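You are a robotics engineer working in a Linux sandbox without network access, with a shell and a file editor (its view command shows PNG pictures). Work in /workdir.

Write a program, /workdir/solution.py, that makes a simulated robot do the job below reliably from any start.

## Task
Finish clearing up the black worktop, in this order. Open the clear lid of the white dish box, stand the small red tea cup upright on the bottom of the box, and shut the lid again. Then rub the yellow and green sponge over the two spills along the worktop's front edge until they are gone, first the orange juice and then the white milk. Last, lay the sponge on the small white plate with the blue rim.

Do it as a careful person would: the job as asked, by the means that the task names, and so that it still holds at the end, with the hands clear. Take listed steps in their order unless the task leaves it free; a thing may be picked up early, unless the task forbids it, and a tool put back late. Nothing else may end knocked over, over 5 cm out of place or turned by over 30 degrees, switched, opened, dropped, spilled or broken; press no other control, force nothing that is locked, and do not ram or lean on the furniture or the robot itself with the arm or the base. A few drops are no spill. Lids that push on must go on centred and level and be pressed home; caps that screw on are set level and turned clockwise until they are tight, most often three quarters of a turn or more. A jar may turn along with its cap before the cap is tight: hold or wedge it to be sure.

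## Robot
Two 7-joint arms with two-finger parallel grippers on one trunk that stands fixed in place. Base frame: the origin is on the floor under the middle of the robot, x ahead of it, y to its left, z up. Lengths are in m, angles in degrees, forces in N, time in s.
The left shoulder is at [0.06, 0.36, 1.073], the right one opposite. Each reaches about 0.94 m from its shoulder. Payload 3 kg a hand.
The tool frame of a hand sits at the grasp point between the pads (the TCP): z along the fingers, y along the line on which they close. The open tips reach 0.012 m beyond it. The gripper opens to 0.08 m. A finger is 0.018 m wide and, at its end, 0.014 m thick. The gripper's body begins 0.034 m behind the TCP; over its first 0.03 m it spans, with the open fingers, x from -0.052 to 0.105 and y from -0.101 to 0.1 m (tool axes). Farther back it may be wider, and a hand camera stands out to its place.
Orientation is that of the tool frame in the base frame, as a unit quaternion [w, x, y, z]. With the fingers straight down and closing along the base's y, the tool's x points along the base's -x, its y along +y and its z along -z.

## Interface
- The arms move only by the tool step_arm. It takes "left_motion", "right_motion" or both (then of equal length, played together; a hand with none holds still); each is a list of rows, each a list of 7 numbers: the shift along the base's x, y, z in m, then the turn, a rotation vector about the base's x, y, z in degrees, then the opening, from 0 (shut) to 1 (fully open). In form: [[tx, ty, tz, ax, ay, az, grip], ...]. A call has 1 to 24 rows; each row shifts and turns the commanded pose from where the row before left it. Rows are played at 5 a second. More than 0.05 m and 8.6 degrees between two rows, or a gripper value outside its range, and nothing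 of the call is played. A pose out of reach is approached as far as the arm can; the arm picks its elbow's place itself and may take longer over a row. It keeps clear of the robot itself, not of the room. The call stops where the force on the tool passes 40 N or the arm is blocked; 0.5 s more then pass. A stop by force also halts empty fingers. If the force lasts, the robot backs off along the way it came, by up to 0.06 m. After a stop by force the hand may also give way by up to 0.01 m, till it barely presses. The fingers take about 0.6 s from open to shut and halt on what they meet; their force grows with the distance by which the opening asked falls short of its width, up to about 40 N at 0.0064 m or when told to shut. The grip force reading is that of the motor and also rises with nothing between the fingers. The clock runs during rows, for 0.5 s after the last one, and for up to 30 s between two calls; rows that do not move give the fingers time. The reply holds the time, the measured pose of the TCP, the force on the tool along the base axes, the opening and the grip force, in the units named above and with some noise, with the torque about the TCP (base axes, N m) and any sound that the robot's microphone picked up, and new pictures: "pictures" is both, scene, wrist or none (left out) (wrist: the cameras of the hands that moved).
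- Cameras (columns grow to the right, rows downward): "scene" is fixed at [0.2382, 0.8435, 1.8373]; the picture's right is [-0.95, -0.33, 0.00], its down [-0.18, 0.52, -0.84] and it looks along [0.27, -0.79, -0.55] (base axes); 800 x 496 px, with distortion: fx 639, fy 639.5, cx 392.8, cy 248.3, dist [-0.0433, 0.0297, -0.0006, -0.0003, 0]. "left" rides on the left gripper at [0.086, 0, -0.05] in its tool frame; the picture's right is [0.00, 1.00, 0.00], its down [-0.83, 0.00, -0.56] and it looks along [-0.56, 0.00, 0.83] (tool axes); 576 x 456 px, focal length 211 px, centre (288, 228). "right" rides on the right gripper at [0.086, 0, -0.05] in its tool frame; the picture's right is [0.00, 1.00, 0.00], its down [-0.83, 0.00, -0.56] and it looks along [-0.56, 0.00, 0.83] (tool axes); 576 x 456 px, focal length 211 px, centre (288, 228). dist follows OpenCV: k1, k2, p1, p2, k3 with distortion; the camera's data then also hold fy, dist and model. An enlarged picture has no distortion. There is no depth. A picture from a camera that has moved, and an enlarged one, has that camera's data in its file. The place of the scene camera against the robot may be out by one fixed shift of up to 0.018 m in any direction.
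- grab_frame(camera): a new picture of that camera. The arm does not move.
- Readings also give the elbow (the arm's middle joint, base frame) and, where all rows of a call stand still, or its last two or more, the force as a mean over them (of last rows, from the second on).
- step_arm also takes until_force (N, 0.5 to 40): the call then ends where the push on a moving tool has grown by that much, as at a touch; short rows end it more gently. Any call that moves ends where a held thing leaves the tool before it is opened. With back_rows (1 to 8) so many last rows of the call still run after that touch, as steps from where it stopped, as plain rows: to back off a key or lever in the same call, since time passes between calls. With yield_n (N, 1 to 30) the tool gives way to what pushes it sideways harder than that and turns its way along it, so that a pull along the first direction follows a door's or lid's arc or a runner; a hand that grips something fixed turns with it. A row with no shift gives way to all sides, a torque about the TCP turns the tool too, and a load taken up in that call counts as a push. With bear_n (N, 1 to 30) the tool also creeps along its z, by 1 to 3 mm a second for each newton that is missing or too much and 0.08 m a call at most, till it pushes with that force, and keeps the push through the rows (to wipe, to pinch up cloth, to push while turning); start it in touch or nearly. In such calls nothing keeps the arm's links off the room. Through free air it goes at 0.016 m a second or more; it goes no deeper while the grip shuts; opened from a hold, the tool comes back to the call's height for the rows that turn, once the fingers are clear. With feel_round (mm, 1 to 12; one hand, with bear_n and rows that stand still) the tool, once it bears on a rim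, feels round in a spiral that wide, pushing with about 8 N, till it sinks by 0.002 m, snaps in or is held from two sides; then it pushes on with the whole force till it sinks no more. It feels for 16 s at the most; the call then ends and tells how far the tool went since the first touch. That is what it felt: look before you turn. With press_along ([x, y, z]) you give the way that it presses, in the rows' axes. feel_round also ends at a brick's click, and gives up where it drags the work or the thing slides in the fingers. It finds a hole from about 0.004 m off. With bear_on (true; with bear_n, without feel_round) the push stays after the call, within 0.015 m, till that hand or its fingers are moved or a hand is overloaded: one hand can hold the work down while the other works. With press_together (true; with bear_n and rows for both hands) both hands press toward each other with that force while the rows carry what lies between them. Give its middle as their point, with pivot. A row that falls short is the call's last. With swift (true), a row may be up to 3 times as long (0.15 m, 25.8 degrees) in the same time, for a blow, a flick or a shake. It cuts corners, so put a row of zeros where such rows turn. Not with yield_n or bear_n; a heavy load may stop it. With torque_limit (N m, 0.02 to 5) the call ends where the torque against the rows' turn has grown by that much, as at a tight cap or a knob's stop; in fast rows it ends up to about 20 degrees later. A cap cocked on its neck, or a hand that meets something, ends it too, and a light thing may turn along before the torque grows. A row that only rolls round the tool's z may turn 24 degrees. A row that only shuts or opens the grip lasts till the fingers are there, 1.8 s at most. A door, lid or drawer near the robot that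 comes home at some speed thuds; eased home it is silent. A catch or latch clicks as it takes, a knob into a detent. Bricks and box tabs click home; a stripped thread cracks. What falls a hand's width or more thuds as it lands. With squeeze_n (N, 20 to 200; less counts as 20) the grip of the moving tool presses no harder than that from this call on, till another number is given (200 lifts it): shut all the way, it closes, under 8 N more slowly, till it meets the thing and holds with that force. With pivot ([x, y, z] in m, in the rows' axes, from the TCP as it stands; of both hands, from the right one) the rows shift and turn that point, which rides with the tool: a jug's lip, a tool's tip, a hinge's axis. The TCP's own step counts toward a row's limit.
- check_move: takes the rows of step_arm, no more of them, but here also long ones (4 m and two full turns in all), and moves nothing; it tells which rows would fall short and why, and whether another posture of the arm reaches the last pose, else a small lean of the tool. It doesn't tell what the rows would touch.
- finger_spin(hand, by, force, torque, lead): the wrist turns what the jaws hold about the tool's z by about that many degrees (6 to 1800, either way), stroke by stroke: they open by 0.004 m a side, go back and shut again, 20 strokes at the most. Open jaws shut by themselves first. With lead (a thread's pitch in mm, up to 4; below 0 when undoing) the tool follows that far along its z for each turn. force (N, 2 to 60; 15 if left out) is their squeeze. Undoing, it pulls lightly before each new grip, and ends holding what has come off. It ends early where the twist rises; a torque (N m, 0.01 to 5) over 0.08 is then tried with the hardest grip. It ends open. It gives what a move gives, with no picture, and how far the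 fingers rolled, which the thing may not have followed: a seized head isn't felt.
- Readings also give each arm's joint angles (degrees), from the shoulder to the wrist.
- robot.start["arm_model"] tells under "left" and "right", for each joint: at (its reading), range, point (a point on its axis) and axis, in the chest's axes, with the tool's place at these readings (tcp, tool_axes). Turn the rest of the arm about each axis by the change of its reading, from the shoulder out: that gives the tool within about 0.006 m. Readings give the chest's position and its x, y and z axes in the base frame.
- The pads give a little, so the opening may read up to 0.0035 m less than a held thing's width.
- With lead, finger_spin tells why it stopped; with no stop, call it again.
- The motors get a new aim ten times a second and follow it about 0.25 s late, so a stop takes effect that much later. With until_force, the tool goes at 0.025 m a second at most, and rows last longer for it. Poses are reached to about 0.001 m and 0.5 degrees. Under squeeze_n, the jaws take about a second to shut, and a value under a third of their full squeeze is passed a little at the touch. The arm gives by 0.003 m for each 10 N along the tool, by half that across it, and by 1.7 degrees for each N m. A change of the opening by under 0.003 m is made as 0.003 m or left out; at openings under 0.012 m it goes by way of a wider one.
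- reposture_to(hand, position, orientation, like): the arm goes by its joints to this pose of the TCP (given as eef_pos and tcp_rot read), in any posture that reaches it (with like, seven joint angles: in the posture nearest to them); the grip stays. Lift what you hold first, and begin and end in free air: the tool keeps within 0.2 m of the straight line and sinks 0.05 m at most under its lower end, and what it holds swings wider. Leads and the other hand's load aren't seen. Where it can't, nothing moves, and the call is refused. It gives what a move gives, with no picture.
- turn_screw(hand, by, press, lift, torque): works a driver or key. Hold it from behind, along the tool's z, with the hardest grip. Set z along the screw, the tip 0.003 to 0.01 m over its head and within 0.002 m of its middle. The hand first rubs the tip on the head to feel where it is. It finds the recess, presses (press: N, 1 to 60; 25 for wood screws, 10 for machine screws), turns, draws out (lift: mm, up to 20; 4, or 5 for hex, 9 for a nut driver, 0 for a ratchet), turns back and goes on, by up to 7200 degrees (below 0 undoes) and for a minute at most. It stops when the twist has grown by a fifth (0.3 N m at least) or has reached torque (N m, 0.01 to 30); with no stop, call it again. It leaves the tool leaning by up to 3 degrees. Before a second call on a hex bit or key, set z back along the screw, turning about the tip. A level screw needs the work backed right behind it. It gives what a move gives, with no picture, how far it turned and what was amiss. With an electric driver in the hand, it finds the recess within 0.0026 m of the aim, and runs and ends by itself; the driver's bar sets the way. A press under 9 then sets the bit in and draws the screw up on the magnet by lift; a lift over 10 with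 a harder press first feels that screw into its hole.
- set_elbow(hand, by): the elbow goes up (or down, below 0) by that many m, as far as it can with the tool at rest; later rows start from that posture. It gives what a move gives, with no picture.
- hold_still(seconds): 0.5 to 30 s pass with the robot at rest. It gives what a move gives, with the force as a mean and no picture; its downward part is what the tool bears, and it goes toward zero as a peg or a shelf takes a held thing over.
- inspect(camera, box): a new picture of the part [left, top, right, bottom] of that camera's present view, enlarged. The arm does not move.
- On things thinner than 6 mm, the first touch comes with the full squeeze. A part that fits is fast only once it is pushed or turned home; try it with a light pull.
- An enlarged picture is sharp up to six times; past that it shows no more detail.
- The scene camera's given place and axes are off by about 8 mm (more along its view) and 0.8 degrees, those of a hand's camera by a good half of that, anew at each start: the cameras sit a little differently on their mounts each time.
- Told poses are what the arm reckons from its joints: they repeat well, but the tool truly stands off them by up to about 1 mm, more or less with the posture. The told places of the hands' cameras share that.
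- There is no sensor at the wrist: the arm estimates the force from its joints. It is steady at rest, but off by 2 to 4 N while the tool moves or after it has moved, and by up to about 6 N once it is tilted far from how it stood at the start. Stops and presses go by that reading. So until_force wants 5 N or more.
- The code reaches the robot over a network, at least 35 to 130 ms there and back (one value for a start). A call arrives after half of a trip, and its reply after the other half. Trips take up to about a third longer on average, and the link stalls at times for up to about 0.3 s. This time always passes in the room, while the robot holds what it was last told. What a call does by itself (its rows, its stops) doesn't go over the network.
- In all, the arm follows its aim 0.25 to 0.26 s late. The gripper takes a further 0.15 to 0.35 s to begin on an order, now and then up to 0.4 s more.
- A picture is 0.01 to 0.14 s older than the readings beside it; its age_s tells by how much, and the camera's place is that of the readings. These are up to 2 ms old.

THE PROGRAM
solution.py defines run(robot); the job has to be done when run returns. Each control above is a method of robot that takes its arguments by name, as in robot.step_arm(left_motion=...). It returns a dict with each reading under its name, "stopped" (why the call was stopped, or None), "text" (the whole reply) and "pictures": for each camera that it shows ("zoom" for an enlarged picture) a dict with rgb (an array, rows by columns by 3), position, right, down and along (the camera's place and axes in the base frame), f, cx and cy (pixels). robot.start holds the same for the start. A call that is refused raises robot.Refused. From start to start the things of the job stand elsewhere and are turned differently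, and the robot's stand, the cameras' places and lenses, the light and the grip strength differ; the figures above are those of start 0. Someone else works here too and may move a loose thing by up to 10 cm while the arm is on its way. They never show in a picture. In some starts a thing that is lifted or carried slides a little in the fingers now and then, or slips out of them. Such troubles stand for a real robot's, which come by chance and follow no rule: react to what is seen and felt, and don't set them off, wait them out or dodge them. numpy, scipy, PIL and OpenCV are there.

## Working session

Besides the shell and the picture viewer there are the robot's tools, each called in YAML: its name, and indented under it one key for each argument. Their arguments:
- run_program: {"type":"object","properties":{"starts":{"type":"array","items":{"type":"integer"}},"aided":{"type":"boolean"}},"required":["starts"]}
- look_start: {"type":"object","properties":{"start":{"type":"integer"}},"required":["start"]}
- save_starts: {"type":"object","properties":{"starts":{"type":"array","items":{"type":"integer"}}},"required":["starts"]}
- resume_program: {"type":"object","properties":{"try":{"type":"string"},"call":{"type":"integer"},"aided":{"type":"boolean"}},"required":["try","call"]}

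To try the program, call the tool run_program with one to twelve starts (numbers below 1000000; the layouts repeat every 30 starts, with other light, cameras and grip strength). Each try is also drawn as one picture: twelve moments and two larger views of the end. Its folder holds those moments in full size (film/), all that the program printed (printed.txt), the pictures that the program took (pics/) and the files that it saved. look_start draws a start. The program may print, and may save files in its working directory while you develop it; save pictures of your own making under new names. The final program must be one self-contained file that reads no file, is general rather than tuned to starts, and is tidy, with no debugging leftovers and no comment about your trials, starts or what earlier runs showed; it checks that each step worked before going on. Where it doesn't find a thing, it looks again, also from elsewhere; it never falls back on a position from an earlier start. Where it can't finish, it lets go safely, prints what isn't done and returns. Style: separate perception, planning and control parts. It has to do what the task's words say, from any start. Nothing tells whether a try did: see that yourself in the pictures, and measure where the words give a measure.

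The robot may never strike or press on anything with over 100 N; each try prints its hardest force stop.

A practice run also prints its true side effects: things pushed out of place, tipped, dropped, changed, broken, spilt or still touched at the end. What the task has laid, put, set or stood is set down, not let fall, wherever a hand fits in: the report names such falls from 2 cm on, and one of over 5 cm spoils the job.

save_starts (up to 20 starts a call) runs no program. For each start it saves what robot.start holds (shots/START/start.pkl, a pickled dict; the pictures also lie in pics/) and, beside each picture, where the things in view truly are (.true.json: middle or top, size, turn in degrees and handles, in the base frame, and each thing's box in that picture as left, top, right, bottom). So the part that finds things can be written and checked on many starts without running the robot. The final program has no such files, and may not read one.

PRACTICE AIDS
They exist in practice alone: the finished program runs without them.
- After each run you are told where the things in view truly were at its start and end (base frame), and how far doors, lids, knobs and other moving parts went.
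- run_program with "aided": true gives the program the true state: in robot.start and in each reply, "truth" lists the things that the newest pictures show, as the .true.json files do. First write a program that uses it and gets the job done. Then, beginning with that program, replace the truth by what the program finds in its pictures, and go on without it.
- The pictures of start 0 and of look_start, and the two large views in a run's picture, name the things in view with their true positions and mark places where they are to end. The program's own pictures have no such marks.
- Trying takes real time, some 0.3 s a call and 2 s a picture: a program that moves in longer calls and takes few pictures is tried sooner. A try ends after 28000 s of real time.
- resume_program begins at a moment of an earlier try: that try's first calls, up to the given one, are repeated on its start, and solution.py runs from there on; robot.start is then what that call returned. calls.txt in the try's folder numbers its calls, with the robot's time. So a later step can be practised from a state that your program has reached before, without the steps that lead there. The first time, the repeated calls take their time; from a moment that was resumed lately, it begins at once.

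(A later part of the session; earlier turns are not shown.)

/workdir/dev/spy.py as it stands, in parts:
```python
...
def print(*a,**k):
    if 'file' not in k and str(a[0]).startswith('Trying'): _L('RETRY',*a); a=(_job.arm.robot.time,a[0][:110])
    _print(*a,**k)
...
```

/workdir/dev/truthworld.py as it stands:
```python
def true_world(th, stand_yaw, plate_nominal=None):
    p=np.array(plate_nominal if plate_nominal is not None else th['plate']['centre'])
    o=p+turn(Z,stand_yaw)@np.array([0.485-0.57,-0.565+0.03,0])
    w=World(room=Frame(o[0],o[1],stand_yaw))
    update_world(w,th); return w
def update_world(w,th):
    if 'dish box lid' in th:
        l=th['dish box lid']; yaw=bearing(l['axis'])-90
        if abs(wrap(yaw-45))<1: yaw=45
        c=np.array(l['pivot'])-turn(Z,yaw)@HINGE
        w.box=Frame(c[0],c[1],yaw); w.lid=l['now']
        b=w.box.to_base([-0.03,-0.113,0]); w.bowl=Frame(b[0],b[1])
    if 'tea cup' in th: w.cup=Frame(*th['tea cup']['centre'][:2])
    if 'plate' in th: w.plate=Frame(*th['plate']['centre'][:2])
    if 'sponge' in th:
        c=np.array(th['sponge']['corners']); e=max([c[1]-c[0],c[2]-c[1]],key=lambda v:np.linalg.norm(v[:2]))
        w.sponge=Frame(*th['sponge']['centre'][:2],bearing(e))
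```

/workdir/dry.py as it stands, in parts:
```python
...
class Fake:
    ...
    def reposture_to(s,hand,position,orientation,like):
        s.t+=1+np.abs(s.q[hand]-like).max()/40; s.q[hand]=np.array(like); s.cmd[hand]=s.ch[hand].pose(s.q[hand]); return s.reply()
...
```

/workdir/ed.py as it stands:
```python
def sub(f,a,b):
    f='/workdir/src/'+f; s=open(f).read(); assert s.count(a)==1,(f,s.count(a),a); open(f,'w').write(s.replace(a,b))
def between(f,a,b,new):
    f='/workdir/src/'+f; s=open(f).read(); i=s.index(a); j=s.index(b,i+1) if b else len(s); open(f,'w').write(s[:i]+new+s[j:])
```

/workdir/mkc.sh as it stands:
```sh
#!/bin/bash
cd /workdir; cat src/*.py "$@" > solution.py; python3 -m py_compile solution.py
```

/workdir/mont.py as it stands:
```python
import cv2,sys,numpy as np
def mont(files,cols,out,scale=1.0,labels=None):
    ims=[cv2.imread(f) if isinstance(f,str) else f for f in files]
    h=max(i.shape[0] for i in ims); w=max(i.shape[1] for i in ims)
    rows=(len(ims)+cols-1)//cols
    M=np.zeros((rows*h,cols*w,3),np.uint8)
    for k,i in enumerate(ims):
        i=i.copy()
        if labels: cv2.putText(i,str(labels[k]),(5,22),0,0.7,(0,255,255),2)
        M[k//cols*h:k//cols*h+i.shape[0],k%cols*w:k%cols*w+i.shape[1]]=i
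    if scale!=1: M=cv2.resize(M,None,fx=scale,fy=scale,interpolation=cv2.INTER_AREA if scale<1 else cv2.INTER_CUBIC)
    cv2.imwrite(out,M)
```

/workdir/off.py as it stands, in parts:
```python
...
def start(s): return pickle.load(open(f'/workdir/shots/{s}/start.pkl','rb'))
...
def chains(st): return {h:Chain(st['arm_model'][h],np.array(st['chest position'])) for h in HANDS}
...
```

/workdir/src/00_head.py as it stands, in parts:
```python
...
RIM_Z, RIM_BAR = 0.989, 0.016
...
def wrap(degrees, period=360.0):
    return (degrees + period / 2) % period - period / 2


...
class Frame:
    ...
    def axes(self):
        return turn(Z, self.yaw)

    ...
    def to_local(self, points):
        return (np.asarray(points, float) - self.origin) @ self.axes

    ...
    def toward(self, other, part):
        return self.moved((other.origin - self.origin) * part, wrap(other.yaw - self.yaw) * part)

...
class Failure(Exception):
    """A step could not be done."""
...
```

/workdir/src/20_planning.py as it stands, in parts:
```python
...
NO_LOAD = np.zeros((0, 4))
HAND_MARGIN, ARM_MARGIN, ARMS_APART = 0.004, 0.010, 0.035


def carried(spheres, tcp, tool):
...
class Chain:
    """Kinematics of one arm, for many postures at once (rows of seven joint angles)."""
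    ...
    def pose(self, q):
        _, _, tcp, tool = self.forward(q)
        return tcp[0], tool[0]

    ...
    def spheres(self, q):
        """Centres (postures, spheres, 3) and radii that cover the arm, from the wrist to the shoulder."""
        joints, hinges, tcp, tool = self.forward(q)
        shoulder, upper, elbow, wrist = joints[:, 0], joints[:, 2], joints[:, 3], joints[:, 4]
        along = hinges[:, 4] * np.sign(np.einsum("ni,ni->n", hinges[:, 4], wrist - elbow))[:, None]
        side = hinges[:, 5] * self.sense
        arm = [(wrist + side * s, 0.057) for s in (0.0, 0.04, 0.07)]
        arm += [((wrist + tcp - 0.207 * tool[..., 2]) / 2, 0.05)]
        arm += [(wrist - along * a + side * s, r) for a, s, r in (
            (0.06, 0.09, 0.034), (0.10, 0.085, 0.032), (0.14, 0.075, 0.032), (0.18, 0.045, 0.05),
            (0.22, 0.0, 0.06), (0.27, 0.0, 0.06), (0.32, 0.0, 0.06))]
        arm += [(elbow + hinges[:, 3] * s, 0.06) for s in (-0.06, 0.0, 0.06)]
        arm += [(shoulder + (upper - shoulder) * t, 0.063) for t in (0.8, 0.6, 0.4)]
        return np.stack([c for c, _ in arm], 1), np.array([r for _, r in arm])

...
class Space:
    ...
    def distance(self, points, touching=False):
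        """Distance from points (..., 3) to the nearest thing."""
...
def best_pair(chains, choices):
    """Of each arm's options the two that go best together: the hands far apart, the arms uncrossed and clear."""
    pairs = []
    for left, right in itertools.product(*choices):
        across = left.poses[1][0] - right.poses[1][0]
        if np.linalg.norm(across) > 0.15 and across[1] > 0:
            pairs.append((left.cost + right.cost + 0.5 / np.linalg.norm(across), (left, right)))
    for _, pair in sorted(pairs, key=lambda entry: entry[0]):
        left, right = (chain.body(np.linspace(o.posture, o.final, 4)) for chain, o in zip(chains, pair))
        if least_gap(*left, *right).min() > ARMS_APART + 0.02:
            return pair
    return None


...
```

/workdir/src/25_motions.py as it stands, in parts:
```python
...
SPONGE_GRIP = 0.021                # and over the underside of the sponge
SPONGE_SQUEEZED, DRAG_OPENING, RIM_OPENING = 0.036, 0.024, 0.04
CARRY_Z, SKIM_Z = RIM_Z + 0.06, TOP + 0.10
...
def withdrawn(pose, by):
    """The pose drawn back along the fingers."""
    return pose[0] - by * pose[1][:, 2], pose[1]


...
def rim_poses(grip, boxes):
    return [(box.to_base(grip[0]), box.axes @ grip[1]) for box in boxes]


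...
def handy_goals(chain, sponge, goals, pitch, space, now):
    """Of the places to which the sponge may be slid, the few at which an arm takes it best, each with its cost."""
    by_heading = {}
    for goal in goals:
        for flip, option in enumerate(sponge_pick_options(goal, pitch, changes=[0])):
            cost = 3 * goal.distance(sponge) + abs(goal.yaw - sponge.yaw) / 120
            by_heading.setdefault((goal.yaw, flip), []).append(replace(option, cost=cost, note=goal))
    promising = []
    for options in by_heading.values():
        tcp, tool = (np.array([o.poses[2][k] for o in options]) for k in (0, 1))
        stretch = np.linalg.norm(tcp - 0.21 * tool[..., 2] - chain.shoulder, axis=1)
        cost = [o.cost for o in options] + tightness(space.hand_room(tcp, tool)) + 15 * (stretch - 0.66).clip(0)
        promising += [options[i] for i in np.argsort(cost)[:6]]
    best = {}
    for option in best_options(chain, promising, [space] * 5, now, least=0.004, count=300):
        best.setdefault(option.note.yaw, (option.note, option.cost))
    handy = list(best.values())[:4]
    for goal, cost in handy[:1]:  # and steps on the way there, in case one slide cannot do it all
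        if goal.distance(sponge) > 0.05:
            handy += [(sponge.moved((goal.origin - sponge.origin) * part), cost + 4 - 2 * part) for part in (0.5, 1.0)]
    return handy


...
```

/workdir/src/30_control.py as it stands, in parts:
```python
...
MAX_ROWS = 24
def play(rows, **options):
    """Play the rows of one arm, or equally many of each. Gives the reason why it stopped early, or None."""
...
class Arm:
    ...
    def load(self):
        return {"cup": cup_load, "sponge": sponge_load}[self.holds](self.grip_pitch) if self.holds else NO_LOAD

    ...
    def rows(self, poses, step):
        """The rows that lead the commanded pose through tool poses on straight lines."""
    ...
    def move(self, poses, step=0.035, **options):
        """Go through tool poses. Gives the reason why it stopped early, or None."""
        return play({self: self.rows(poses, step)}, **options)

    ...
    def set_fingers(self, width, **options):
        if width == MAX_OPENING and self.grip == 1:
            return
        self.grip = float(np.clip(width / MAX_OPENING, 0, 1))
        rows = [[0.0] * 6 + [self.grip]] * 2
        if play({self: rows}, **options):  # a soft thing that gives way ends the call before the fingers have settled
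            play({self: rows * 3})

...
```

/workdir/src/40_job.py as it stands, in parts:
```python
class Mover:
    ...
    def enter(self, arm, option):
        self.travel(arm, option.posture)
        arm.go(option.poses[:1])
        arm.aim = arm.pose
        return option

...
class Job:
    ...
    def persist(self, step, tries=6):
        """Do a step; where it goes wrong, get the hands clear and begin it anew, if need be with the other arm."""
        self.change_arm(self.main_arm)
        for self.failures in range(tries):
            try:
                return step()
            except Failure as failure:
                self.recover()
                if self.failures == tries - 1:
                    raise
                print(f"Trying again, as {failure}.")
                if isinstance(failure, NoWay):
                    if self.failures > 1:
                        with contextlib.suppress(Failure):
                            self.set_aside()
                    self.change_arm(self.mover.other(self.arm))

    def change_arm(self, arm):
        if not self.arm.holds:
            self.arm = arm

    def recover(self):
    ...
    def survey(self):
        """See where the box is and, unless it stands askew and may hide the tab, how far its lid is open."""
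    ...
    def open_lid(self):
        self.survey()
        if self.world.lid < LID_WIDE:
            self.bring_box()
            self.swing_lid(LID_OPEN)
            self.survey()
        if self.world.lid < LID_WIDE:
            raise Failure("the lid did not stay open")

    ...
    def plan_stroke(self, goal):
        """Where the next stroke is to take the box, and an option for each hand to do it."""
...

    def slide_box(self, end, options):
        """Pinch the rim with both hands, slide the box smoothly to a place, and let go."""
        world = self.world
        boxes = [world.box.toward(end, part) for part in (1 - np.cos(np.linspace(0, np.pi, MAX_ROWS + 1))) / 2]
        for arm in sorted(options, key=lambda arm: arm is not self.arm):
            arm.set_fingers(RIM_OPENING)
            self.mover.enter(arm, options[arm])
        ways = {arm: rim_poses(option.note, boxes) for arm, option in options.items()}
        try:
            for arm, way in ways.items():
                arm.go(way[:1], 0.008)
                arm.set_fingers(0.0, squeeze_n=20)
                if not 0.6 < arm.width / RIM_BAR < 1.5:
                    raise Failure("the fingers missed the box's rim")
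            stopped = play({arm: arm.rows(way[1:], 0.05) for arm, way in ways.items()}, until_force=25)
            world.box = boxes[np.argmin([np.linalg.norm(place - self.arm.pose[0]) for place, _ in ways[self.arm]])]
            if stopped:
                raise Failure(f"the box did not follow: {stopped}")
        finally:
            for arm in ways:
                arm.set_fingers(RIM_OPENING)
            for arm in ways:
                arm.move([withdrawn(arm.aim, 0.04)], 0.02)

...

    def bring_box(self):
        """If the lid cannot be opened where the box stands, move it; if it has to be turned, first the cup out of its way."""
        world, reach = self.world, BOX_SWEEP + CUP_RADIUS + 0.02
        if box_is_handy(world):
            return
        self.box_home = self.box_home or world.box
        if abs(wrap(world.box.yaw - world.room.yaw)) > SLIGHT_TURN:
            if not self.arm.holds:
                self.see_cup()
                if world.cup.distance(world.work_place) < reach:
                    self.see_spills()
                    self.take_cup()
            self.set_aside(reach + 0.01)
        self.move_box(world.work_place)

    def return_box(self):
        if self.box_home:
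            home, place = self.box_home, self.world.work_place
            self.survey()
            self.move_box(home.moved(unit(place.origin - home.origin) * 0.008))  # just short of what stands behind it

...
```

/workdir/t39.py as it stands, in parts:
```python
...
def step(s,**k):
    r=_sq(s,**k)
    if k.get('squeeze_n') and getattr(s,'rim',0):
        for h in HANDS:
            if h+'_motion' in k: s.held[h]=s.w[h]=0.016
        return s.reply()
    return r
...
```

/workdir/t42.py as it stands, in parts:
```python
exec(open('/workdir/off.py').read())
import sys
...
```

resume_program:
  try: "037_start39"
  call: 93
  aided: true

```text
start 39: the program ran to its end; ended at 163 s after 9 calls; force stops 0; side effects: dish box was pushed out of place; picture: runs/038_start39/film.png
truly, at the start (base frame, m): dish box lid middle [0.731, -0.285, 1.081], turned to -0.0 degrees (shut 0.0, open 80.0); tea cup middle [0.462, -0.247, 0.842], turned -110.0 degrees; dish box top [0.728, -0.285, 0.825], turned 87.0 degrees; sponge middle [0.64, 0.045, 0.836]; plate middle [0.47, 0.02, 0.831], turned -90.0 degrees; cooker hood fan switch middle [0.502, 0.195, 1.559], slid to -0.0 (shut 0.0, open 0.014); cooker hood light switch middle [0.502, 0.235, 1.559], slid to -0.0 (shut 0.0, open 0.014)
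truly, at the end (base frame, m): dish box lid middle [0.696, -0.243, 1.081], turned to -0.0 degrees (shut 0.0, open 80.0); tea cup middle [0.462, -0.462, 0.842], turned -141.0 degrees; dish box top [0.693, -0.241, 0.825], turned 58.0 degrees; sponge middle [0.64, 0.045, 0.836]; plate middle [0.47, 0.02, 0.831], turned -90.0 degrees; dish box middle [0.693, -0.241, 0.904], turned 58.0 degrees; noodle bowl middle [0.782, -0.163, 0.864], turned 58.0 degrees
truly, parts that move: dish box lid turns from 0 (shut) to 80 (open) degrees: -0 at the start, -0 to -0 on the way, -0 at the end; cooker hood fan switch slides from 0 (shut) to 14 (open) mm: -0 at the start, -0 to -0 on the way, -0 at the end; cooker hood light switch slides from 0 (shut) to 14 (open) mm: -0 at the start, -0 to -0 on the way, -0 at the end; cooker hood grease filter turns from 0 (shut) to 80 (open) degrees: 0 at the start, 0 to 0 on the way, 0 at the end; bowl cupboard door turns from 0 (shut) to 92 (open) degrees: 0 at the start, 0 to 0 on the way, 0 at the end; dish cupboard door turns from 0 (shut) to 88 (open) degrees: 0 at the start, 0 to 0 on the way, 0 at the end; gas hob right knob turns from 0 (shut) to 160 (open) degrees: 0 at the start, 0 to 0 on the way, 0 at the end; gas hob left knob turns from 0 (shut) to 160 (open) degrees: 0 at the start, 0 to 0 on the way, 0 at the end
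goal [ 0.444 -0.252  0.985] [ 0.837 -0.537 -0.105] joints [[-0.035 -0.207  1.346]
 [ 0.26  -0.174  1.088]]
every row is in reach
goal [ 0.392 -0.188  0.985] [ 0.991 -0.08  -0.105] joints [[-0.169 -0.191  1.233]
 [ 0.196 -0.16   1.094]]
every row is in reach
0.5 ok [ 0.446 -0.233  1.   ]
0.7 [ 0.445 -0.24   0.995] it found no way there; nothing moved
0.8 [ 0.445 -0.244  0.992] it found no way there; nothing moved
0.9 [ 0.445 -0.248  0.988] it found no way there; nothing moved
1.0 [ 0.444 -0.252  0.985] it found no way there; nothing moved
time: 163.2
left_eef_pos: [0.2669, 0.5661, 1.2565]
left_tcp_rot: [0.031, -0.001, 0.999, 0.031]
left_force: [-0.3, 1.5, 0.3]
left_torque: [-0.21, -0.13, 0.45]
left_gripper_width: 0.0398
left_gripper_force: 0.2
left_joint angles: [-45.2, -50.0, 0.2, 135.0, 0.1, 89.9, -44.9]
left_elbow: [-0.0731, 0.2249, 1.339]
right_eef_pos: [0.4435, -0.2526, 0.9853]
right_tcp_rot: [0.321, -0.356, 0.654, -0.585]
right_force: [0.0, -3.1, -0.1]
right_torque: [0.11, 0.02, 0.3]
right_gripper_width: 0.0396
right_gripper_force: 0.2
right_joint angles: [-18.3, -19.2, 61.6, 163.6, -94.6, 62.8, 66.9]
right_elbow: [0.019, -0.2699, 1.384]
right joints allow a turn about the tool's z of: [50.0, -60.0]
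chest position: [0.0, 0.0002, 1.073]
chest axes: [[1.0, 0.0, 0.0001], [0.0, 1.0, -0.0001], [-0.0001, 0.0001, 1.0]]
```

```bash
cd /workdir; cat > dev/why.py <<'EOF'
np.set_printoptions(precision=3,suppress=True,linewidth=200)
def run(robot):
    import pickle
    st=pickle.load(open('/workdir/runs/037_start39/views.pkl','rb'))['start'] if 'arm_model' not in robot.start else robot.start
    ch=Chain(st['arm_model']['right'],np.array(st['chest position']))
    q0=np.array(robot.start['right_joint angles'])
    def go(q,p=None):
        p0,R=ch.pose(q); p=p0 if p is None else p
        try: r=robot.reposture_to(hand='right',position=p.tolist(),like=q.tolist(),orientation=np.roll(Rotation.from_matrix(R).as_quat(),1).tolist()); return 'ok'
        except robot.Refused as e: return 'no'
    g=np.array([-31.75,-34.23,75.54,163.41,-88.75,48.0,67.39]); p,R=ch.pose(g)
    for name,d in (('back',-R[:,2]),('up',Z),('side',np.cross(Z,R[:,2])),('-side',-np.cross(Z,R[:,2]))):
        out=[]
        for s in (0.005,0.01,0.02,0.03,0.05):
            out.append((s,go(g,p+d*s)))
            if out[-1][1]=='ok': go(q0); break
        print(name,out)
EOF
./mkc.sh dev/why.py
```

```text
(no output)
```

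resume_program:
  try: "037_start39"
  call: 93
  aided: true

```text
start 39: the program ran to its end; ended at 162 s after 19 calls; force stops 0; side effects: dish box was pushed out of place; picture: runs/039_start39/film.png
truly, at the start (base frame, m): dish box lid middle [0.731, -0.285, 1.081], turned to -0.0 degrees (shut 0.0, open 80.0); tea cup middle [0.462, -0.247, 0.842], turned -110.0 degrees; dish box top [0.728, -0.285, 0.825], turned 87.0 degrees; sponge middle [0.64, 0.045, 0.836]; plate middle [0.47, 0.02, 0.831], turned -90.0 degrees; cooker hood fan switch middle [0.502, 0.195, 1.559], slid to -0.0 (shut 0.0, open 0.014); cooker hood light switch middle [0.502, 0.235, 1.559], slid to -0.0 (shut 0.0, open 0.014)
truly, at the end (base frame, m): dish box lid middle [0.696, -0.243, 1.081], turned to -0.0 degrees (shut 0.0, open 80.0); tea cup middle [0.462, -0.462, 0.842], turned -141.0 degrees; dish box top [0.693, -0.241, 0.825], turned 58.0 degrees; sponge middle [0.64, 0.045, 0.836]; plate middle [0.47, 0.02, 0.831], turned -90.0 degrees; dish box middle [0.693, -0.241, 0.904], turned 58.0 degrees; noodle bowl middle [0.782, -0.163, 0.864], turned 58.0 degrees
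truly, parts that move: dish box lid turns from 0 (shut) to 80 (open) degrees: -0 at the start, -0 to -0 on the way, -0 at the end; cooker hood fan switch slides from 0 (shut) to 14 (open) mm: -0 at the start, -0 to -0 on the way, -0 at the end; cooker hood light switch slides from 0 (shut) to 14 (open) mm: -0 at the start, -0 to -0 on the way, -0 at the end
back [(0.005, 'no'), (0.01, 'no'), (0.02, 'no'), (0.03, 'no'), (0.05, 'no')]
up [(0.005, 'no'), (0.01, 'no'), (0.02, 'no'), (0.03, 'no'), (0.05, 'no')]
side [(0.005, 'no'), (0.01, 'no'), (0.02, 'ok')]
-side [(0.005, 'no'), (0.01, 'no'), (0.02, 'no'), (0.03, 'no'), (0.05, 'no')]
```

```bash
cd /workdir; cat > t43.py <<'EOF'
exec(open('/workdir/off.py').read())
import re
ch=chains(start(0)); print(ch['right'].low,ch['right'].high)
ok=[];no=[]
for f in sorted(glob.glob('runs/0[23]*/log.txt')):
    for l in open(f):
        if l.startswith('REFUSED reposture_to ['): no.append((f[5:-8],np.array(eval(l[l.index('['):l.index(']')+1]))))
        elif ' reposture_to ' in l and ' q [' in l: s=l[l.index(' q [')+3:]; ok.append(eval(s[:s.index(']')+1]))
ok=np.array(ok); print(len(ok),ok.min(0),ok.max(0)); print(ok[np.argsort(-ok[:,3])[:14]])
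seen=set()
for f,q in no:
    k=tuple(q.round(0))
    if k not in seen: seen.add(k); print(f,q.round(0))
EOF
OMP_NUM_THREADS=1 python3 t43.py
```

```text
[-164.  -99. -164.    6. -164.  -33. -209.] [164.  99. 164. 174. 164. 179. 119.]
3522 [-117.5  -76.9 -100.7   37.8 -130.4  -27.5 -191.1] [133.5  72.7 133.5 170.2 133.1 121.1 108. ]
[[   1.8  -40.2   25.2  170.2  116.7    6.7 -101.3]
 [  24.1  -31.2  -37.   169.3  -50.6   38.5   91. ]
 [   5.   -25.8  -13.2  169.1  -33.3   35.5   94.8]
 [  15.4  -39.3  -22.8  168.7  -17.5   47.6   62.4]
 [  18.3  -13.8   16.7  168.6    8.1   27.   -22.6]
 [   9.5  -39.   -16.6  168.6  -13.2   47.6   59.5]
 [  19.4  -40.2  -27.5  168.5  -20.9   49.    65. ]
 [  25.3  -31.5  -39.4  168.5  -43.8   39.4   84.1]
 [  -8.4  -28.4   34.6  168.4   46.3   -3.6  -19. ]
 [  24.8  -31.2  -39.2  168.4  -43.6   39.    84.4]
 [  24.6  -31.   -39.2  168.2  -43.4   38.9   83.5]
 [  24.9  -31.   -39.3  168.2  -43.7   38.9   83.9]
 [  24.9  -30.8  -39.3  168.   -43.5   39.    83.7]
 [  25.   -30.8  -39.3  168.   -43.9   39.    84.1]]
035_start208 [-26. -62.   7. 127.   7.  86. -33.]
037_start39 [-32. -34.  76. 163. -89.  48.  67.]
037_start39 [ -20.  -63.   79.  169. -115.   19.   98.]
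037_start39 [ 71.  30.   7.  91. -55. 113.  15.]
037_start39 [ 79.  48.  -2.  76. -72. 107.  36.]
037_start39 [ 74.  31.   6.  97. -37. 108.  -2.]
037_start39 [ 67.  41.  18.  83. -77. 117.  24.]
037_start39 [102.  65. -45.  67. -36.  96.  26.]
037_start39 [ 95.  52. -41.  64. -23.  83.  25.]
037_start39 [106.  72. -45.  65. -24. 106.  19.]
037_start39 [-67. -73. 112.  72.  -7.  85.  13.]
037_start39 [  54.   64.   42.   63. -101.  129.   37.]
037_start39 [ 47.  63.  47.  83. -91. 108.  23.]
037_start39 [ 39.  45.  54. 101. -72. 101.  13.]
```

```bash
cd /workdir; cat ed.py; cat > e1.py <<'EOF'
from ed import *
sub('20_planning.py','''        across = left.poses[1][0] - right.poses[1][0]
        if np.linalg.norm(across) > 0.15 and across[1] > 0:
            pairs.append((left.cost + right.cost + 0.5 / np.linalg.norm(across), (left, right)))
''','''        (left_tcp, left_tool), (right_tcp, right_tool) = left.poses[1], right.poses[1]
        across = left_tcp - right_tcp
        wrists = across - WRIST_BACK * (left_tool - right_tool)[:, 2]
        if np.linalg.norm(across) > 0.15 and across[1] > 0 and wrists[1] > 0.15:
            pairs.append((left.cost + right.cost + 0.5 / np.linalg.norm(across), (left, right)))
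''')
sub('20_planning.py','''ARMS_APART + 0.02:''','''2 * ARMS_APART:''')
sub('20_planning.py','''HAND_MARGIN, ARM_MARGIN, ARMS_APART = 0.004, 0.010, 0.035
''','''HAND_MARGIN, ARM_MARGIN, ARMS_APART = 0.004, 0.010, 0.035
WRIST_BACK = 0.207  # from the TCP along the tool
''')
sub('20_planning.py','tcp - 0.207 * tool','tcp - WRIST_BACK * tool')
sub('25_motions.py','tcp - 0.21 * tool','tcp - WRIST_BACK * tool')
sub('25_motions.py','0.036, 0.024, 0.04','0.036, 0.024, 0.034')
sub('40_job.py','''        self.change_arm(self.main_arm)
        for self.failures in range(tries):
            try:
                return step()
            except Failure as failure:
                self.recover()
                if self.failures == tries - 1:
                    raise
                print(f"Trying again, as {failure}.")
                if isinstance(failure, NoWay):
                    if self.failures > 1:
''','''        self.change_arm(self.main_arm)
        for failures in range(tries):
            self.failures = failures
            try:
                return step()
            except Failure as failure:
                self.recover()
                if failures == tries - 1:
                    raise
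                print(f"Trying again, as {failure}.")
                if isinstance(failure, NoWay):
                    if failures > 1:
''')
between('40_job.py','    def slide_box(self, end, options):','    def bring_box(self):','''    def pinch_rim(self, arm, grip):
        """Take the rim between the fingertips, just short of the lid's wall. Gives the grip as it came out."""
        box = self.world.box
        pose = rim_poses(grip, [box])[0]
        arm.go([withdrawn(pose, 0.008)], 0.01)
        if arm.move([pose], 0.002, until_force=5):
            arm.go([withdrawn(arm.pose, 0.002)])
        arm.set_fingers(0.0, squeeze_n=20)
        if not 0.6 < arm.width / RIM_BAR < 1.5:
            raise Failure("the fingers missed the box's rim")
        return box.to_local(arm.aim[0]), box.axes.T @ arm.aim[1]

    def slide_box(self, end, options):
        """Pinch the rim with both hands, slide the box smoothly to a place, and let go."""
        world = self.world
        boxes = [world.box.toward(end, part) for part in (1 - np.cos(np.linspace(0, np.pi, MAX_ROWS + 1))) / 2]
        for arm in sorted(options, key=lambda arm: arm is not self.arm):
            arm.set_fingers(RIM_OPENING)
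            self.mover.enter(arm, options[arm])
        try:
            ways = {arm: rim_poses(self.pinch_rim(arm, option.note), boxes) for arm, option in options.items()}
            stopped = play({arm: arm.rows(way[1:], 0.05) for arm, way in ways.items()}, until_force=25)
            world.box = boxes[np.argmin([np.linalg.norm(place - self.arm.pose[0]) for place, _ in ways[self.arm]])]
            if stopped:
                raise Failure(f"the box did not follow: {stopped}")
        finally:
            for arm in options:
                arm.set_fingers(RIM_OPENING)
            for arm, option in options.items():
                arm.move([withdrawn(arm.aim, 0.04)], 0.02)

    def move_box(self, goal):
        """Take the box to a place stroke by stroke, and see before each one where it is."""
        def stroke():
            self.survey()
            box = self.world.box
            arrived = box.distance(goal) < 0.012 and abs(wrap(box.yaw - goal.yaw)) < 4
            if not arrived:
                self.slide_box(*self.plan_stroke(goal))
            return arrived

        if not any(self.persist(stroke) for _ in range(15)):
            raise Failure("the box did not get to its place")

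''')
sub('40_job.py','''            self.survey()
            self.move_box(home.moved''','''            self.move_box(home.moved''')
sub('40_job.py','''            for arm, option in options.items():
                arm.move([withdrawn(arm.aim, 0.04)], 0.02)''','''            for arm in options:
                arm.move([withdrawn(arm.aim, 0.04)], 0.02)''')
EOF
python3 e1.py && ./mkc.sh dev/spy.py && OMP_NUM_THREADS=1 timeout 550 python3 t39.py 9 25 2>&1 | cut -c1-330
```

```text
def sub(f,a,b):
    f='/workdir/src/'+f; s=open(f).read(); assert s.count(a)==1,(f,s.count(a),a); open(f,'w').write(s.replace(a,b))
def between(f,a,b,new):
    f='/workdir/src/'+f; s=open(f).read(); i=s.index(a); j=s.index(b,i+1) if b else len(s); open(f,'w').write(s[:i]+new+s[j:])
  34 [0.343 0.23 ] 177 -> [0.305 0.28 ] 177 left 126 [ 0.162 -0.2  ] c1.5 cl0.032 | right 232 [0.159 0.226] c1.4 cl0.022
  84 [0.305 0.28 ] 177 -> [0.305 0.28 ] 148 left 104 [ 0.071 -0.231] c4.7 cl0.002 | right 203 [0.164 0.079] c2.8 cl0.019
  138 [0.305 0.28 ] 148 -> [0.305 0.28 ] 111 left 107 [ 0.164 -0.141] c3.3 cl0.019 | right 188 [0.162 0.14 ] c1.2 cl0.032
  187 [0.305 0.28 ] 111 -> [0.305 0.28 ] 83 left 84 [ 0.162 -0.08 ] c1.8 cl0.024 | right 166 [0.159 0.226] c1.0 cl0.030
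  236 [0.305 0.28 ] 83 -> [0.305 0.28 ] 42 left 124 [0.164 0.141] c3.1 cl0.019 | right 237 [-0.162  0.08 ] c1.4 cl0.015
  292 [0.305 0.28 ] 42 -> [0.305 0.28 ] 0 left 171 [-0.162  0.2  ] c1.3 cl0.032 | right 248 [-0.164 -0.081] c3.9 cl0.019
  447 [0.305 0.28 ] 0 -> [0.305 0.28 ] 44 left 129 [-0.162  0.2  ] c1.5 cl0.019 | right 206 [-0.164 -0.081] c4.7 cl0.019
  499 [0.305 0.28 ] 44 -> [0.305 0.28 ] 89 left 71 [0.164 0.081] c3.6 cl0.019 | right 198 [-0.162  0.08 ] c1.5 cl0.022
  550 [0.305 0.28 ] 89 -> [0.305 0.28 ] 101 left 62 [ 0.162 -0.08 ] c1.5 cl0.024 | right 214 [-0.159  0.226] c1.6 cl0.030
  595 [0.305 0.28 ] 101 -> [0.305 0.28 ] 120 left 60 [ 0.162 -0.14 ] c1.5 cl0.024 | right 226 [-0.16   0.228] c2.3 cl0.020
  642 [0.305 0.28 ] 120 -> [0.305 0.28 ] 149 left 80 [ 0.164 -0.141] c3.6 cl0.012 | right 161 [0.162 0.14 ] c1.4 cl0.032
  692 [0.305 0.28 ] 149 -> [0.305 0.28 ] 177 left 76 [ 0.071 -0.231] c4.9 cl0.000 | right 174 [0.164 0.079] c2.0 cl0.020
  753 [0.305 0.28 ] 177 -> [0.338 0.236] 177 left 126 [ 0.162 -0.2  ] c1.5 cl0.032 | right 232 [0.159 0.226] c1.1 cl0.030
9 ok sim 929 cpu 52 []  []
  9 [0.434 0.257] -1 -> [0.305 0.28 ] 0 left 128 [-0.162  0.2  ] c1.6 cl0.022 | right 234 [-0.159 -0.226] c1.0 cl0.026
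  155 [0.305 0.28 ] 0 -> [0.426 0.258] -1 left 129 [-0.162  0.2  ] c1.5 cl0.022 | right 235 [-0.159 -0.226] c1.1 cl0.030
25 ok sim 327 cpu 32 []  []
```

```bash
cd /workdir; cat > e2.py <<'EOF'
from ed import *
sub('40_job.py','''            for arm in options:
                arm.move([withdrawn(arm.aim, 0.04)], 0.02)''','''            for arm, option in options.items():
                arm.move([withdrawn(*rim_poses(option.note, [world.box]), 0.04)], 0.02)''')
EOF
python3 e2.py && ./mkc.sh dev/spy.py
```

```text
(no output)
```

run_program:
  starts: [69,99,85]
  aided: true

```text
start 69: the program ran to its end; ended at 5241 s after 3027 calls; force stops 3, the hardest at 40 N; side effects: none; picture: runs/040_start69/film.png
truly, at the start (base frame, m): dish box lid middle [0.731, -0.285, 1.081], turned to -0.0 degrees (shut 0.0, open 80.0); tea cup middle [0.462, -0.247, 0.842], turned -110.0 degrees; dish box top [0.728, -0.285, 0.825], turned 87.0 degrees; sponge middle [0.64, 0.045, 0.836]; plate middle [0.47, 0.02, 0.831], turned -90.0 degrees; cooker hood fan switch middle [0.502, 0.195, 1.559], slid to -0.0 (shut 0.0, open 0.014); cooker hood light switch middle [0.502, 0.235, 1.559], slid to -0.0 (shut 0.0, open 0.014)
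truly, at the end (base frame, m): dish box lid middle [0.727, -0.276, 1.081], turned to -0.0 degrees (shut 0.0, open 80.0); tea cup middle [0.703, -0.318, 0.847], turned -38.0 degrees; sponge middle [0.47, -0.262, 0.836]; plate middle [0.477, 0.041, 0.834], turned -83.0 degrees
truly, parts that move: dish box lid turns from 0 (shut) to 80 (open) degrees: -0 at the start, -0 to 75.9 on the way, -0 at the end; cooker hood fan switch slides from 0 (shut) to 14 (open) mm: -0 at the start, -0 to -0 on the way, -0 at the end; cooker hood light switch slides from 0 (shut) to 14 (open) mm: -0 at the start, -0 to -0 on the way, -0 at the end; cooker hood grease filter turns from 0 (shut) to 80 (open) degrees: 0 at the start, 0 to 0 on the way, 0 at the end; bowl cupboard door turns from 0 (shut) to 92 (open) degrees: 0 at the start, 0 to 0 on the way, 0 at the end; dish cupboard door turns from 0 (shut) to 88 (open) degrees: 0 at the start, 0 to 0 on the way, 0 at the end; gas hob right knob turns from 0 (shut) to 160 (open) degrees: 0 at the start, 0 to 0 on the way, 0 at the end; gas hob left knob turns from 0 (shut) to 160 (open) degrees: 0 at the start, 0 to 0 on the way, 0 at the end
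hand): the held thing left the tool; the commanded pose is now the measured one
3616.7 Trying again, as the box did not follow: stopped in row 9 (right hand): the held thing left the tool; the comm
3664.7 STOP step_arm stopped in row 13 (left hand): the held thing left the tool; the commanded pose is now the measured one
3669.4 Trying again, as the box did not follow: stopped in row 13 (left hand): the held thing left the tool; the comm
3717.4 STOP step_arm stopped in row 6 (left hand): the held thing left the tool; the commanded pose is now the measured one
3723.8 Trying again, as the box did not follow: stopped in row 6 (left hand): the held thing left the tool; the comma
3766.5 STOP step_arm stopped in row 2 (left hand): the held thing left the tool; the commanded pose is now the measured one
3767.2 STOP step_arm stopped in row 1 (left hand): the held thing left the tool; the commanded pose is now the measured one
3772.3 Trying again, as the fingers missed the box's rim.
3819.4 STOP step_arm stopped in row 6 (left hand): the held thing left the tool; the commanded pose is now the measured one
3824.1 Trying again, as the box did not follow: stopped in row 6 (left hand): the held thing left the tool; the comma
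3970.1 Trying again, as the fingers missed the box's rim.
4012.4 Trying again, as the fingers missed the box's rim.
4055.5 STOP step_arm stopped in row 6 (left hand): the held thing left the tool; the commanded pose is now the measured one
4060.3 Trying again, as the box did not follow: stopped in row 6 (left hand): the held thing left the tool; the comma
4156.3 STOP step_arm stopped in row 5 (left hand): the held thing left the tool; the commanded pose is now the measured one
4161.4 Trying again, as the box did not follow: stopped in row 5 (left hand): the held thing left the tool; the comma
4205.5 STOP step_arm stopped in row 13 (left hand): the held thing left the tool; the commanded pose is now the measured one
4210.2 Trying again, as the box did not follow: stopped in row 13 (left hand): the held thing left the tool; the comm
4640.6 Trying again, as some of the white milk is left.
4680.0 Trying again, as the right arm has no way to wipe up the white milk.
4727.7 Trying again, as the right arm has no way to wipe up the white milk.
4917.5 Trying again, as some of the white milk is left.
5069.1 Trying again, as some of the white milk is left.
Not done, as some of the white milk is left: wipe up the white milk; lay the sponge on the plate.
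cpu 269

start 99: the program ran to its end; ended at 1833 s after 1194 calls; force stops 0; side effects: dish box was pushed out of place; picture: runs/040_start99/film.png
truly, at the start (base frame, m): dish box lid middle [0.731, -0.285, 1.081], turned to -0.0 degrees (shut 0.0, open 80.0); tea cup middle [0.462, -0.247, 0.842], turned -110.0 degrees; dish box top [0.728, -0.285, 0.825], turned 87.0 degrees; sponge middle [0.64, 0.045, 0.836]; plate middle [0.47, 0.02, 0.831], turned -90.0 degrees
truly, at the end (base frame, m): dish box lid middle [0.711, -0.281, 1.081], turned to -0.0 degrees (shut 0.0, open 80.0); tea cup middle [0.457, -0.463, 0.842], turned -84.0 degrees; dish box top [0.711, -0.279, 0.825], turned -6.0 degrees; sponge middle [0.641, 0.046, 0.836]; plate middle [0.47, 0.02, 0.831], turned -90.0 degrees
truly, parts that move: dish box lid turns from 0 (shut) to 80 (open) degrees: -0 at the start, -0 to -0 on the way, -0 at the end; bowl cupboard door turns from 0 (shut) to 92 (open) degrees: 0 at the start, 0 to 0 on the way, 0 at the end; dish cupboard door turns from 0 (shut) to 88 (open) degrees: 0 at the start, 0 to 0 on the way, 0 at the end; gas hob right knob turns from 0 (shut) to 160 (open) degrees: 0 at the start, 0 to 0 on the way, 0 at the end; gas hob left knob turns from 0 (shut) to 160 (open) degrees: 0 at the start, 0 to 0 on the way, 0 at the end
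d no free way.
856.0 Trying again, as the fingers missed the box's rim.
895.1 Trying again, as the fingers missed the box's rim.
936.8 Trying again, as the fingers missed the box's rim.
976.1 STOP step_arm stopped in row 2 (left hand): the held thing left the tool; the commanded pose is now the measured one
977.1 STOP step_arm stopped in row 1 (left hand): the held thing left the tool; the commanded pose is now the measured one
982.0 Trying again, as the fingers missed the box's rim.
1027.3 Trying again, as the fingers missed the box's rim.
1065.6 Trying again, as the fingers missed the box's rim.
1101.8 Trying again, as the fingers missed the box's rim.
1137.4 Trying again, as the fingers missed the box's rim.
1176.4 Trying again, as the fingers missed the box's rim.
1216.8 Trying again, as the fingers missed the box's rim.
1260.6 Trying again, as the fingers missed the box's rim.
1294.7 Trying again, as the fingers missed the box's rim.
1329.2 STOP step_arm stopped in row 3 (left hand): the held thing left the tool; the commanded pose is now the measured one
1381.2 Trying again, as the fingers missed the box's rim.
1419.7 Trying again, as the fingers missed the box's rim.
1458.8 Trying again, as the fingers missed the box's rim.
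1502.9 STOP step_arm stopped in row 11 (left hand): the held thing left the tool; the commanded pose is now the measured one
1508.3 Trying again, as the box did not follow: stopped in row 11 (left hand): the held thing left the tool; the comm
1543.0 Trying again, as the fingers missed the box's rim.
1581.7 Trying again, as the fingers missed the box's rim.
1629.6 Trying again, as the fingers missed the box's rim.
1665.3 Trying again, as the fingers missed the box's rim.
1702.0 STOP step_arm stopped in row 5 (left hand): the held thing left the tool; the commanded pose is now the measured one
1707.2 Trying again, as the box did not follow: stopped in row 5 (left hand): the held thing left the tool; the comma
1741.0 STOP step_arm stopped in row 4 (left hand): the held thing left the tool; the commanded pose is now the measured one
1746.8 Trying again, as the right hand did not arrive: stopped in row 4 (left hand): the held thing left the tool; th
1788.5 Trying again, as the fingers missed the box's rim.
Not done, as the fingers missed the box's rim: open the lid; stand the cup in the box; shut the lid; leave the box in its place; find the spills; wipe up the orange juice; wipe up the white milk; lay the sponge on the plate.
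cpu 85

start 85: the program ran to its end; ended at 1291 s after 781 calls; force stops 1, the hardest at 40 N; side effects: none; picture: runs/040_start85/film.png
truly, at the start (base frame, m): dish box lid middle [0.866, -0.258, 1.081], turned to -0.0 degrees (shut 0.0, open 80.0); tea cup middle [0.499, -0.24, 0.842], turned -90.0 degrees; sponge middle [0.649, 0.039, 0.836]; plate middle [0.52, 0.02, 0.831], turned -90.0 degrees
truly, at the end (base frame, m): dish box lid middle [0.858, -0.255, 1.081], turned to -0.0 degrees (shut 0.0, open 80.0); tea cup middle [0.885, -0.213, 0.847], turned -166.0 degrees; sponge middle [0.521, 0.02, 0.844]; plate middle [0.52, 0.02, 0.831], turned -90.0 degrees
truly, parts that move: dish box lid turns from 0 (shut) to 80 (open) degrees: -0 at the start, -0 to 76.3 on the way, -0 at the end; dish cupboard door turns from 0 (shut) to 88 (open) degrees: 0 at the start, 0 to 0 on the way, 0 at the end; gas hob right knob turns from 0 (shut) to 160 (open) degrees: 0 at the start, 0 to 0 on the way, 0 at the end; gas hob left knob turns from 0 (shut) to 160 (open) degrees: 0 at the start, 0 to 0 on the way, 0 at the end; bowl cupboard door turns from 0 (shut) to 92 (open) degrees: 0 at the start, 0 to 0 on the way, 0 at the end
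issed the box's rim.
78.2 Trying again, as the fingers missed the box's rim.
120.7 STOP step_arm stopped in row 6 (left hand): the held thing left the tool; the commanded pose is now the measured one
126.7 Trying again, as the box did not follow: stopped in row 6 (left hand): the held thing left the tool; the comma
168.6 Trying again, as the fingers missed the box's rim.
212.5 STOP step_arm stopped in row 4 (left hand): the held thing left the tool; the commanded pose is now the measured one
217.4 Trying again, as the box did not follow: stopped in row 4 (left hand): the held thing left the tool; the comma
259.6 Trying again, as the fingers missed the box's rim.
304.6 STOP step_arm stopped in row 6 (left hand): the held thing left the tool; the commanded pose is now the measured one
309.4 Trying again, as the box did not follow: stopped in row 6 (left hand): the held thing left the tool; the comma
350.2 Trying again, as the fingers missed the box's rim.
394.4 Trying again, as the fingers missed the box's rim.
441.6 STOP step_arm stopped in row 4 (left hand): the held thing left the tool; the commanded pose is now the measured one
447.4 Trying again, as the box did not follow: stopped in row 4 (left hand): the held thing left the tool; the comma
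488.8 Trying again, as the fingers missed the box's rim.
524.4 STOP step_arm stopped in row 1 (left hand): the force on the tool passed its limit at 40 N (the readings are from after the 
530.9 Trying again, as the fingers missed the box's rim.
576.6 STOP step_arm stopped in row 5 (left hand): the held thing left the tool; the commanded pose is now the measured one
582.1 Trying again, as the box did not follow: stopped in row 5 (left hand): the held thing left the tool; the comma
622.1 STOP step_arm stopped in row 4 (left hand): the held thing left the tool; the commanded pose is now the measured one
732.0 STOP step_arm stopped in row 4 (left hand): the held thing left the tool; the commanded pose is now the measured one
737.8 Trying again, as the right hand did not arrive: stopped in row 4 (left hand): the held thing left the tool; th
959.9 STOP step_arm stopped in row 2 (left hand): the held thing left the tool; the commanded pose is now the measured one
965.4 Trying again, as the right hand did not arrive: stopped in row 2 (left hand): the held thing left the tool; th
1005.7 Trying again, as the fingers missed the box's rim.
1045.2 Trying again, as the fingers missed the box's rim.
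The worktop is cleared.
cpu 73
```

```bash
cd /workdir; for d in runs/036_* runs/037_* runs/040_*; do echo $d $(stat -c '%y' $d/solution.py | cut -c12-19) $(ls -tr $d/pics | head -1 | xargs -I{} stat -c '%y' $d/pics/{} | cut -c12-19) $(stat -c '%y' $d/film.png | cut -c12-19) $(tail -1 $d/calls.txt | cut -c1-20); done; echo; grep -m8 -A3 "until_force': 5" runs/040_start85/log.txt | cut -c1-135,200-290 | head -24; echo; grep -m6 -B2 "squeeze_n" runs/037_start55/log.txt | cut -c1-130 | head -12; diff <(cat src_036/*.py) <(cat src/*.py) | grep -c '^[<>]'; grep -l "shift_box" runs/03[2-6]*/solution.py | sed 's/.*start//;s/\/.*//' | awk '$1%30==25'
```

```text
runs/036_start224 20:38:39 00:00:00 00:00:00 160 295.1 s repostur
runs/036_start225 20:38:38 00:00:00 00:00:00 165 314.5 s repostur
runs/036_start226 20:40:09 00:00:00 00:00:00 154 269.8 s repostur
runs/036_start227 20:36:14 00:00:00 00:00:00 221 459.4 s repostur
runs/036_start228 20:36:16 00:00:00 00:00:00 167 314.5 s repostur
runs/036_start229 20:40:07 00:00:00 00:00:00 150 271.2 s repostur
runs/036_start231 20:38:44 00:00:00 00:00:00 175 319.8 s repostur
runs/036_start232 20:40:03 00:00:00 00:00:00 145 283.9 s repostur
runs/036_start234 20:38:40 00:00:00 00:00:00 160 308.2 s repostur
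runs/036_start235 20:36:17 00:00:00 00:00:00 187 343.0 s repostur
runs/036_start236 20:40:01 00:00:00 00:00:00 161 300.8 s repostur
runs/036_start237 20:36:06 00:00:00 00:00:00 164 311.4 s repostur
runs/037_start39 21:43:31 00:00:00 00:00:00 291 505.9 s repostur
runs/037_start55 21:43:32 00:00:00 00:00:00 211 392.2 s repostur
runs/040_start69 22:58:16 00:00:00 00:00:00 2995 5240.8 s repost
runs/040_start85 22:58:16 00:00:00 00:00:00 781 1291.3 s repostu
runs/040_start99 22:58:15 00:00:00 00:00:00 1162 1832.6 s repost

20 30.6 step_arm left {'until_force': 5} [0.7047, -0.052, 0.9826] F [-0.2, 3.5, -0.1] w 0.0336 0.0 q [-87.8, -73.0, 106.9, 107.3, 0.7, l changed by as much as was asked; the commanded pose now lies on the row's line, as far al
21 31.4 step_arm left {} [0.7024, -0.052, 0.9829] F [0.8, 3.7, -1.3] w 0.0336 0.1 q [-87.4, -72.9, 106.9, 107.8, 0.7, -10.6, -16.5]  {}
22 34.0 step_arm left {'squeeze_n': 20} [0.7007, -0.0522, 0.987] F [-5.4, 3.7, 7.8] w 0.0 3.2 q [-87.1, -72.6, 106.6, 108.2, 0.7, -11.2
23 36.0 step_arm left {} [0.7005, -0.0522, 0.9869] F [-0.7, 3.1, -0.3] w 0.0339 0.0 q [-87.0, -72.6, 106.6, 108.3, 0.7, -11.3, -16.5]  
--
47 70.1 step_arm left {'until_force': 5} [0.7086, -0.051, 0.9839] F [-0.1, 2.5, -0.2] w 0.0339 0.0 q [-88.8, -72.6, 107.1, 106.9, -0.9,ol changed by as much as was asked; the commanded pose now lies on the row's line, as far a
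48 70.9 step_arm left {} [0.7063, -0.0512, 0.9839] F [0.2, 2.9, -0.5] w 0.0339 0.0 q [-88.3, -72.5, 107.0, 107.4, -0.8, -11.6, -15.7]  
49 73.4 step_arm left {'squeeze_n': 20} [0.7042, -0.052, 0.9871] F [-6.6, 3.1, 7.8] w 0.0 2.7 q [-88.1, -72.4, 106.8, 107.7, -0.8, -12.
50 75.4 step_arm left {} [0.704, -0.0521, 0.9869] F [-1.7, 3.2, -0.6] w 0.0339 0.0 q [-88.0, -72.5, 106.7, 107.7, -0.7, -12.2, -15.6]  
--
74 109.6 step_arm left {'until_force': 5} [0.7113, -0.0505, 0.9832] F [-0.6, 4.0, 1.9] w 0.0339 0.0 q [-89.4, -72.3, 107.6, 106.4, -0.4ool changed by as much as was asked; the commanded pose now lies on the row's line, as far 
75 110.4 step_arm left {} [0.7104, -0.0502, 0.9834] F [0.6, 3.8, 1.0] w 0.0339 0.1 q [-89.3, -72.2, 107.5, 106.6, -0.4, -11.7, -16.9]  
76 113.0 step_arm left {'squeeze_n': 20} [0.7103, -0.0502, 0.9827] F [0.3, 3.9, -0.2] w 0.0192 19.9 q [-89.3, -72.0, 107.7, 106.6, -0.5
77 114.4 step_arm right {} [0.7047, -0.4821, 0.9818] F [-4.5, -1.1, -0.4] w 0.0339 0.1 q [-18.1, 25.8, -8.2, 116.2, 105.0, 75.4, -52.0]
78 115.7 step_arm right {'until_force': 5} [0.7068, -0.4809, 0.9816] F [-5.4, -2.2, 0.2] w 0.0339 0.0 q [-18.0, 26.0, -8.0, 115.9, 105.tool changed by as much as was asked; the commanded pose now lies on the row's line, as far
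79 116.5 step_arm right {} [0.7048, -0.4824, 0.9815] F [-4.3, -2.3, 0.3] w 0.0339 0.1 q [-18.1, 25.9, -8.1, 116.1, 105.0, 75.4, -52.0] 
80 118.4 step_arm right {'squeeze_n': 20} [0.7046, -0.4826, 0.9796] F [-4.1, -2.7, -1.3] w 0.0192 19.2 q [-18.2, 26.1, -8.1, 116.1, 105
81 120.7 step_arm left {'until_force': 25} [0.6925, -0.0474, 0.9833] F [2.1, 3.2, 0.1] w 0.0 27.5 q [-86.1, -71.4, 106.9, 110.5, -0.4, the tool; the commanded pose is now the measured one {}
--
106 160.7 step_arm left {'until_force': 5} [0.7035, -0.0465, 0.9836] F [-1.6, 2.3, 0.7] w 0.0339 0.0 q [-88.2, -72.3, 106.2, 108.6, -5.tool changed by as much as was asked; the commanded pose now lies on the row's line, as far
107 161.5 step_arm left {} [0.7015, -0.0467, 0.9845] F [0.1, 2.3, 0.2] w 0.0339 0.0 q [-87.9, -72.0, 106.1, 109.0, -5.1, -13.6, -12.7] 
108 163.9 step_arm left {'squeeze_n': 20} [0.7003, -0.0469, 0.9881] F [-3.7, 2.7, 8.9] w 0.0 5.7 q [-87.7, -72.0, 105.9, 109.4, -4.8, -
109 165.7 step_arm left {} [0.7002, -0.0468, 0.9882] F [0.9, 2.5, 0.8] w 0.0339 0.0 q [-87.6, -72.1, 105.8, 109.5, -4.8, -14.4, -12.5] 
--

16 29.2 step_arm left {} [0.6684, -0.0536, 0.9938] F [1.5, 0.2, 1.0] w 0.04 0.1 q [-81.0, -71.6, 104.9, 114.2, 1.4, -11.0, -16.6] 
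17 31.0 step_arm left {} [0.7047, -0.0544, 0.9813] F [-3.5, 0.4, 1.5] w 0.0398 0.1 q [-87.8, -73.4, 106.9, 106.9, 0.8, -10.2, -16.
18 33.1 step_arm left {'squeeze_n': 20} [0.7061, -0.0543, 0.9825] F [0.3, -0.9, 4.4] w 0.0197 18.5 q [-88.0, -73.3, 106.9, 106.7, 
19 34.7 step_arm right {} [0.704, -0.4804, 0.9808] F [4.2, -0.4, 0.8] w 0.0402 0.0 q [-17.5, 26.0, -8.8, 116.1, 104.7, 75.9, -52.0
20 36.9 step_arm right {'squeeze_n': 20} [0.7037, -0.4813, 0.9794] F [0.7, -2.2, 1.0] w 0.0194 19.1 q [-17.6, 26.2, -8.7, 116.1, 1
--
   view 8 confirm<take
       find_cup Sighting(place=Frame(x=0.4981275546579372, y=-0.2392286497248211, yaw=-1.310767602976977), stance='upright', error
65 114.0 step_arm right {'squeeze_n': 20} [0.4986, -0.2391, 0.8515] F [0.9, -1.2, 1.2] w 0.0554 18.1 q [-15.7, 9.5, 27.7, 150.0, -
--
118 201.1 step_arm left {} [0.544, -0.0285, 0.9933] F [3.7, -0.4, -0.7] w 0.0403 0.0 q [-58.2, -70.8, 99.4, 137.2, 1.1, -12.4, -12
119 202.7 step_arm left {} [0.5811, -0.0283, 0.9817] F [-0.4, 1.5, 1.8] w 0.0406 1.0 q [-65.7, -72.6, 101.7, 131.9, 1.0, -14.9, -1
332
175
235
```

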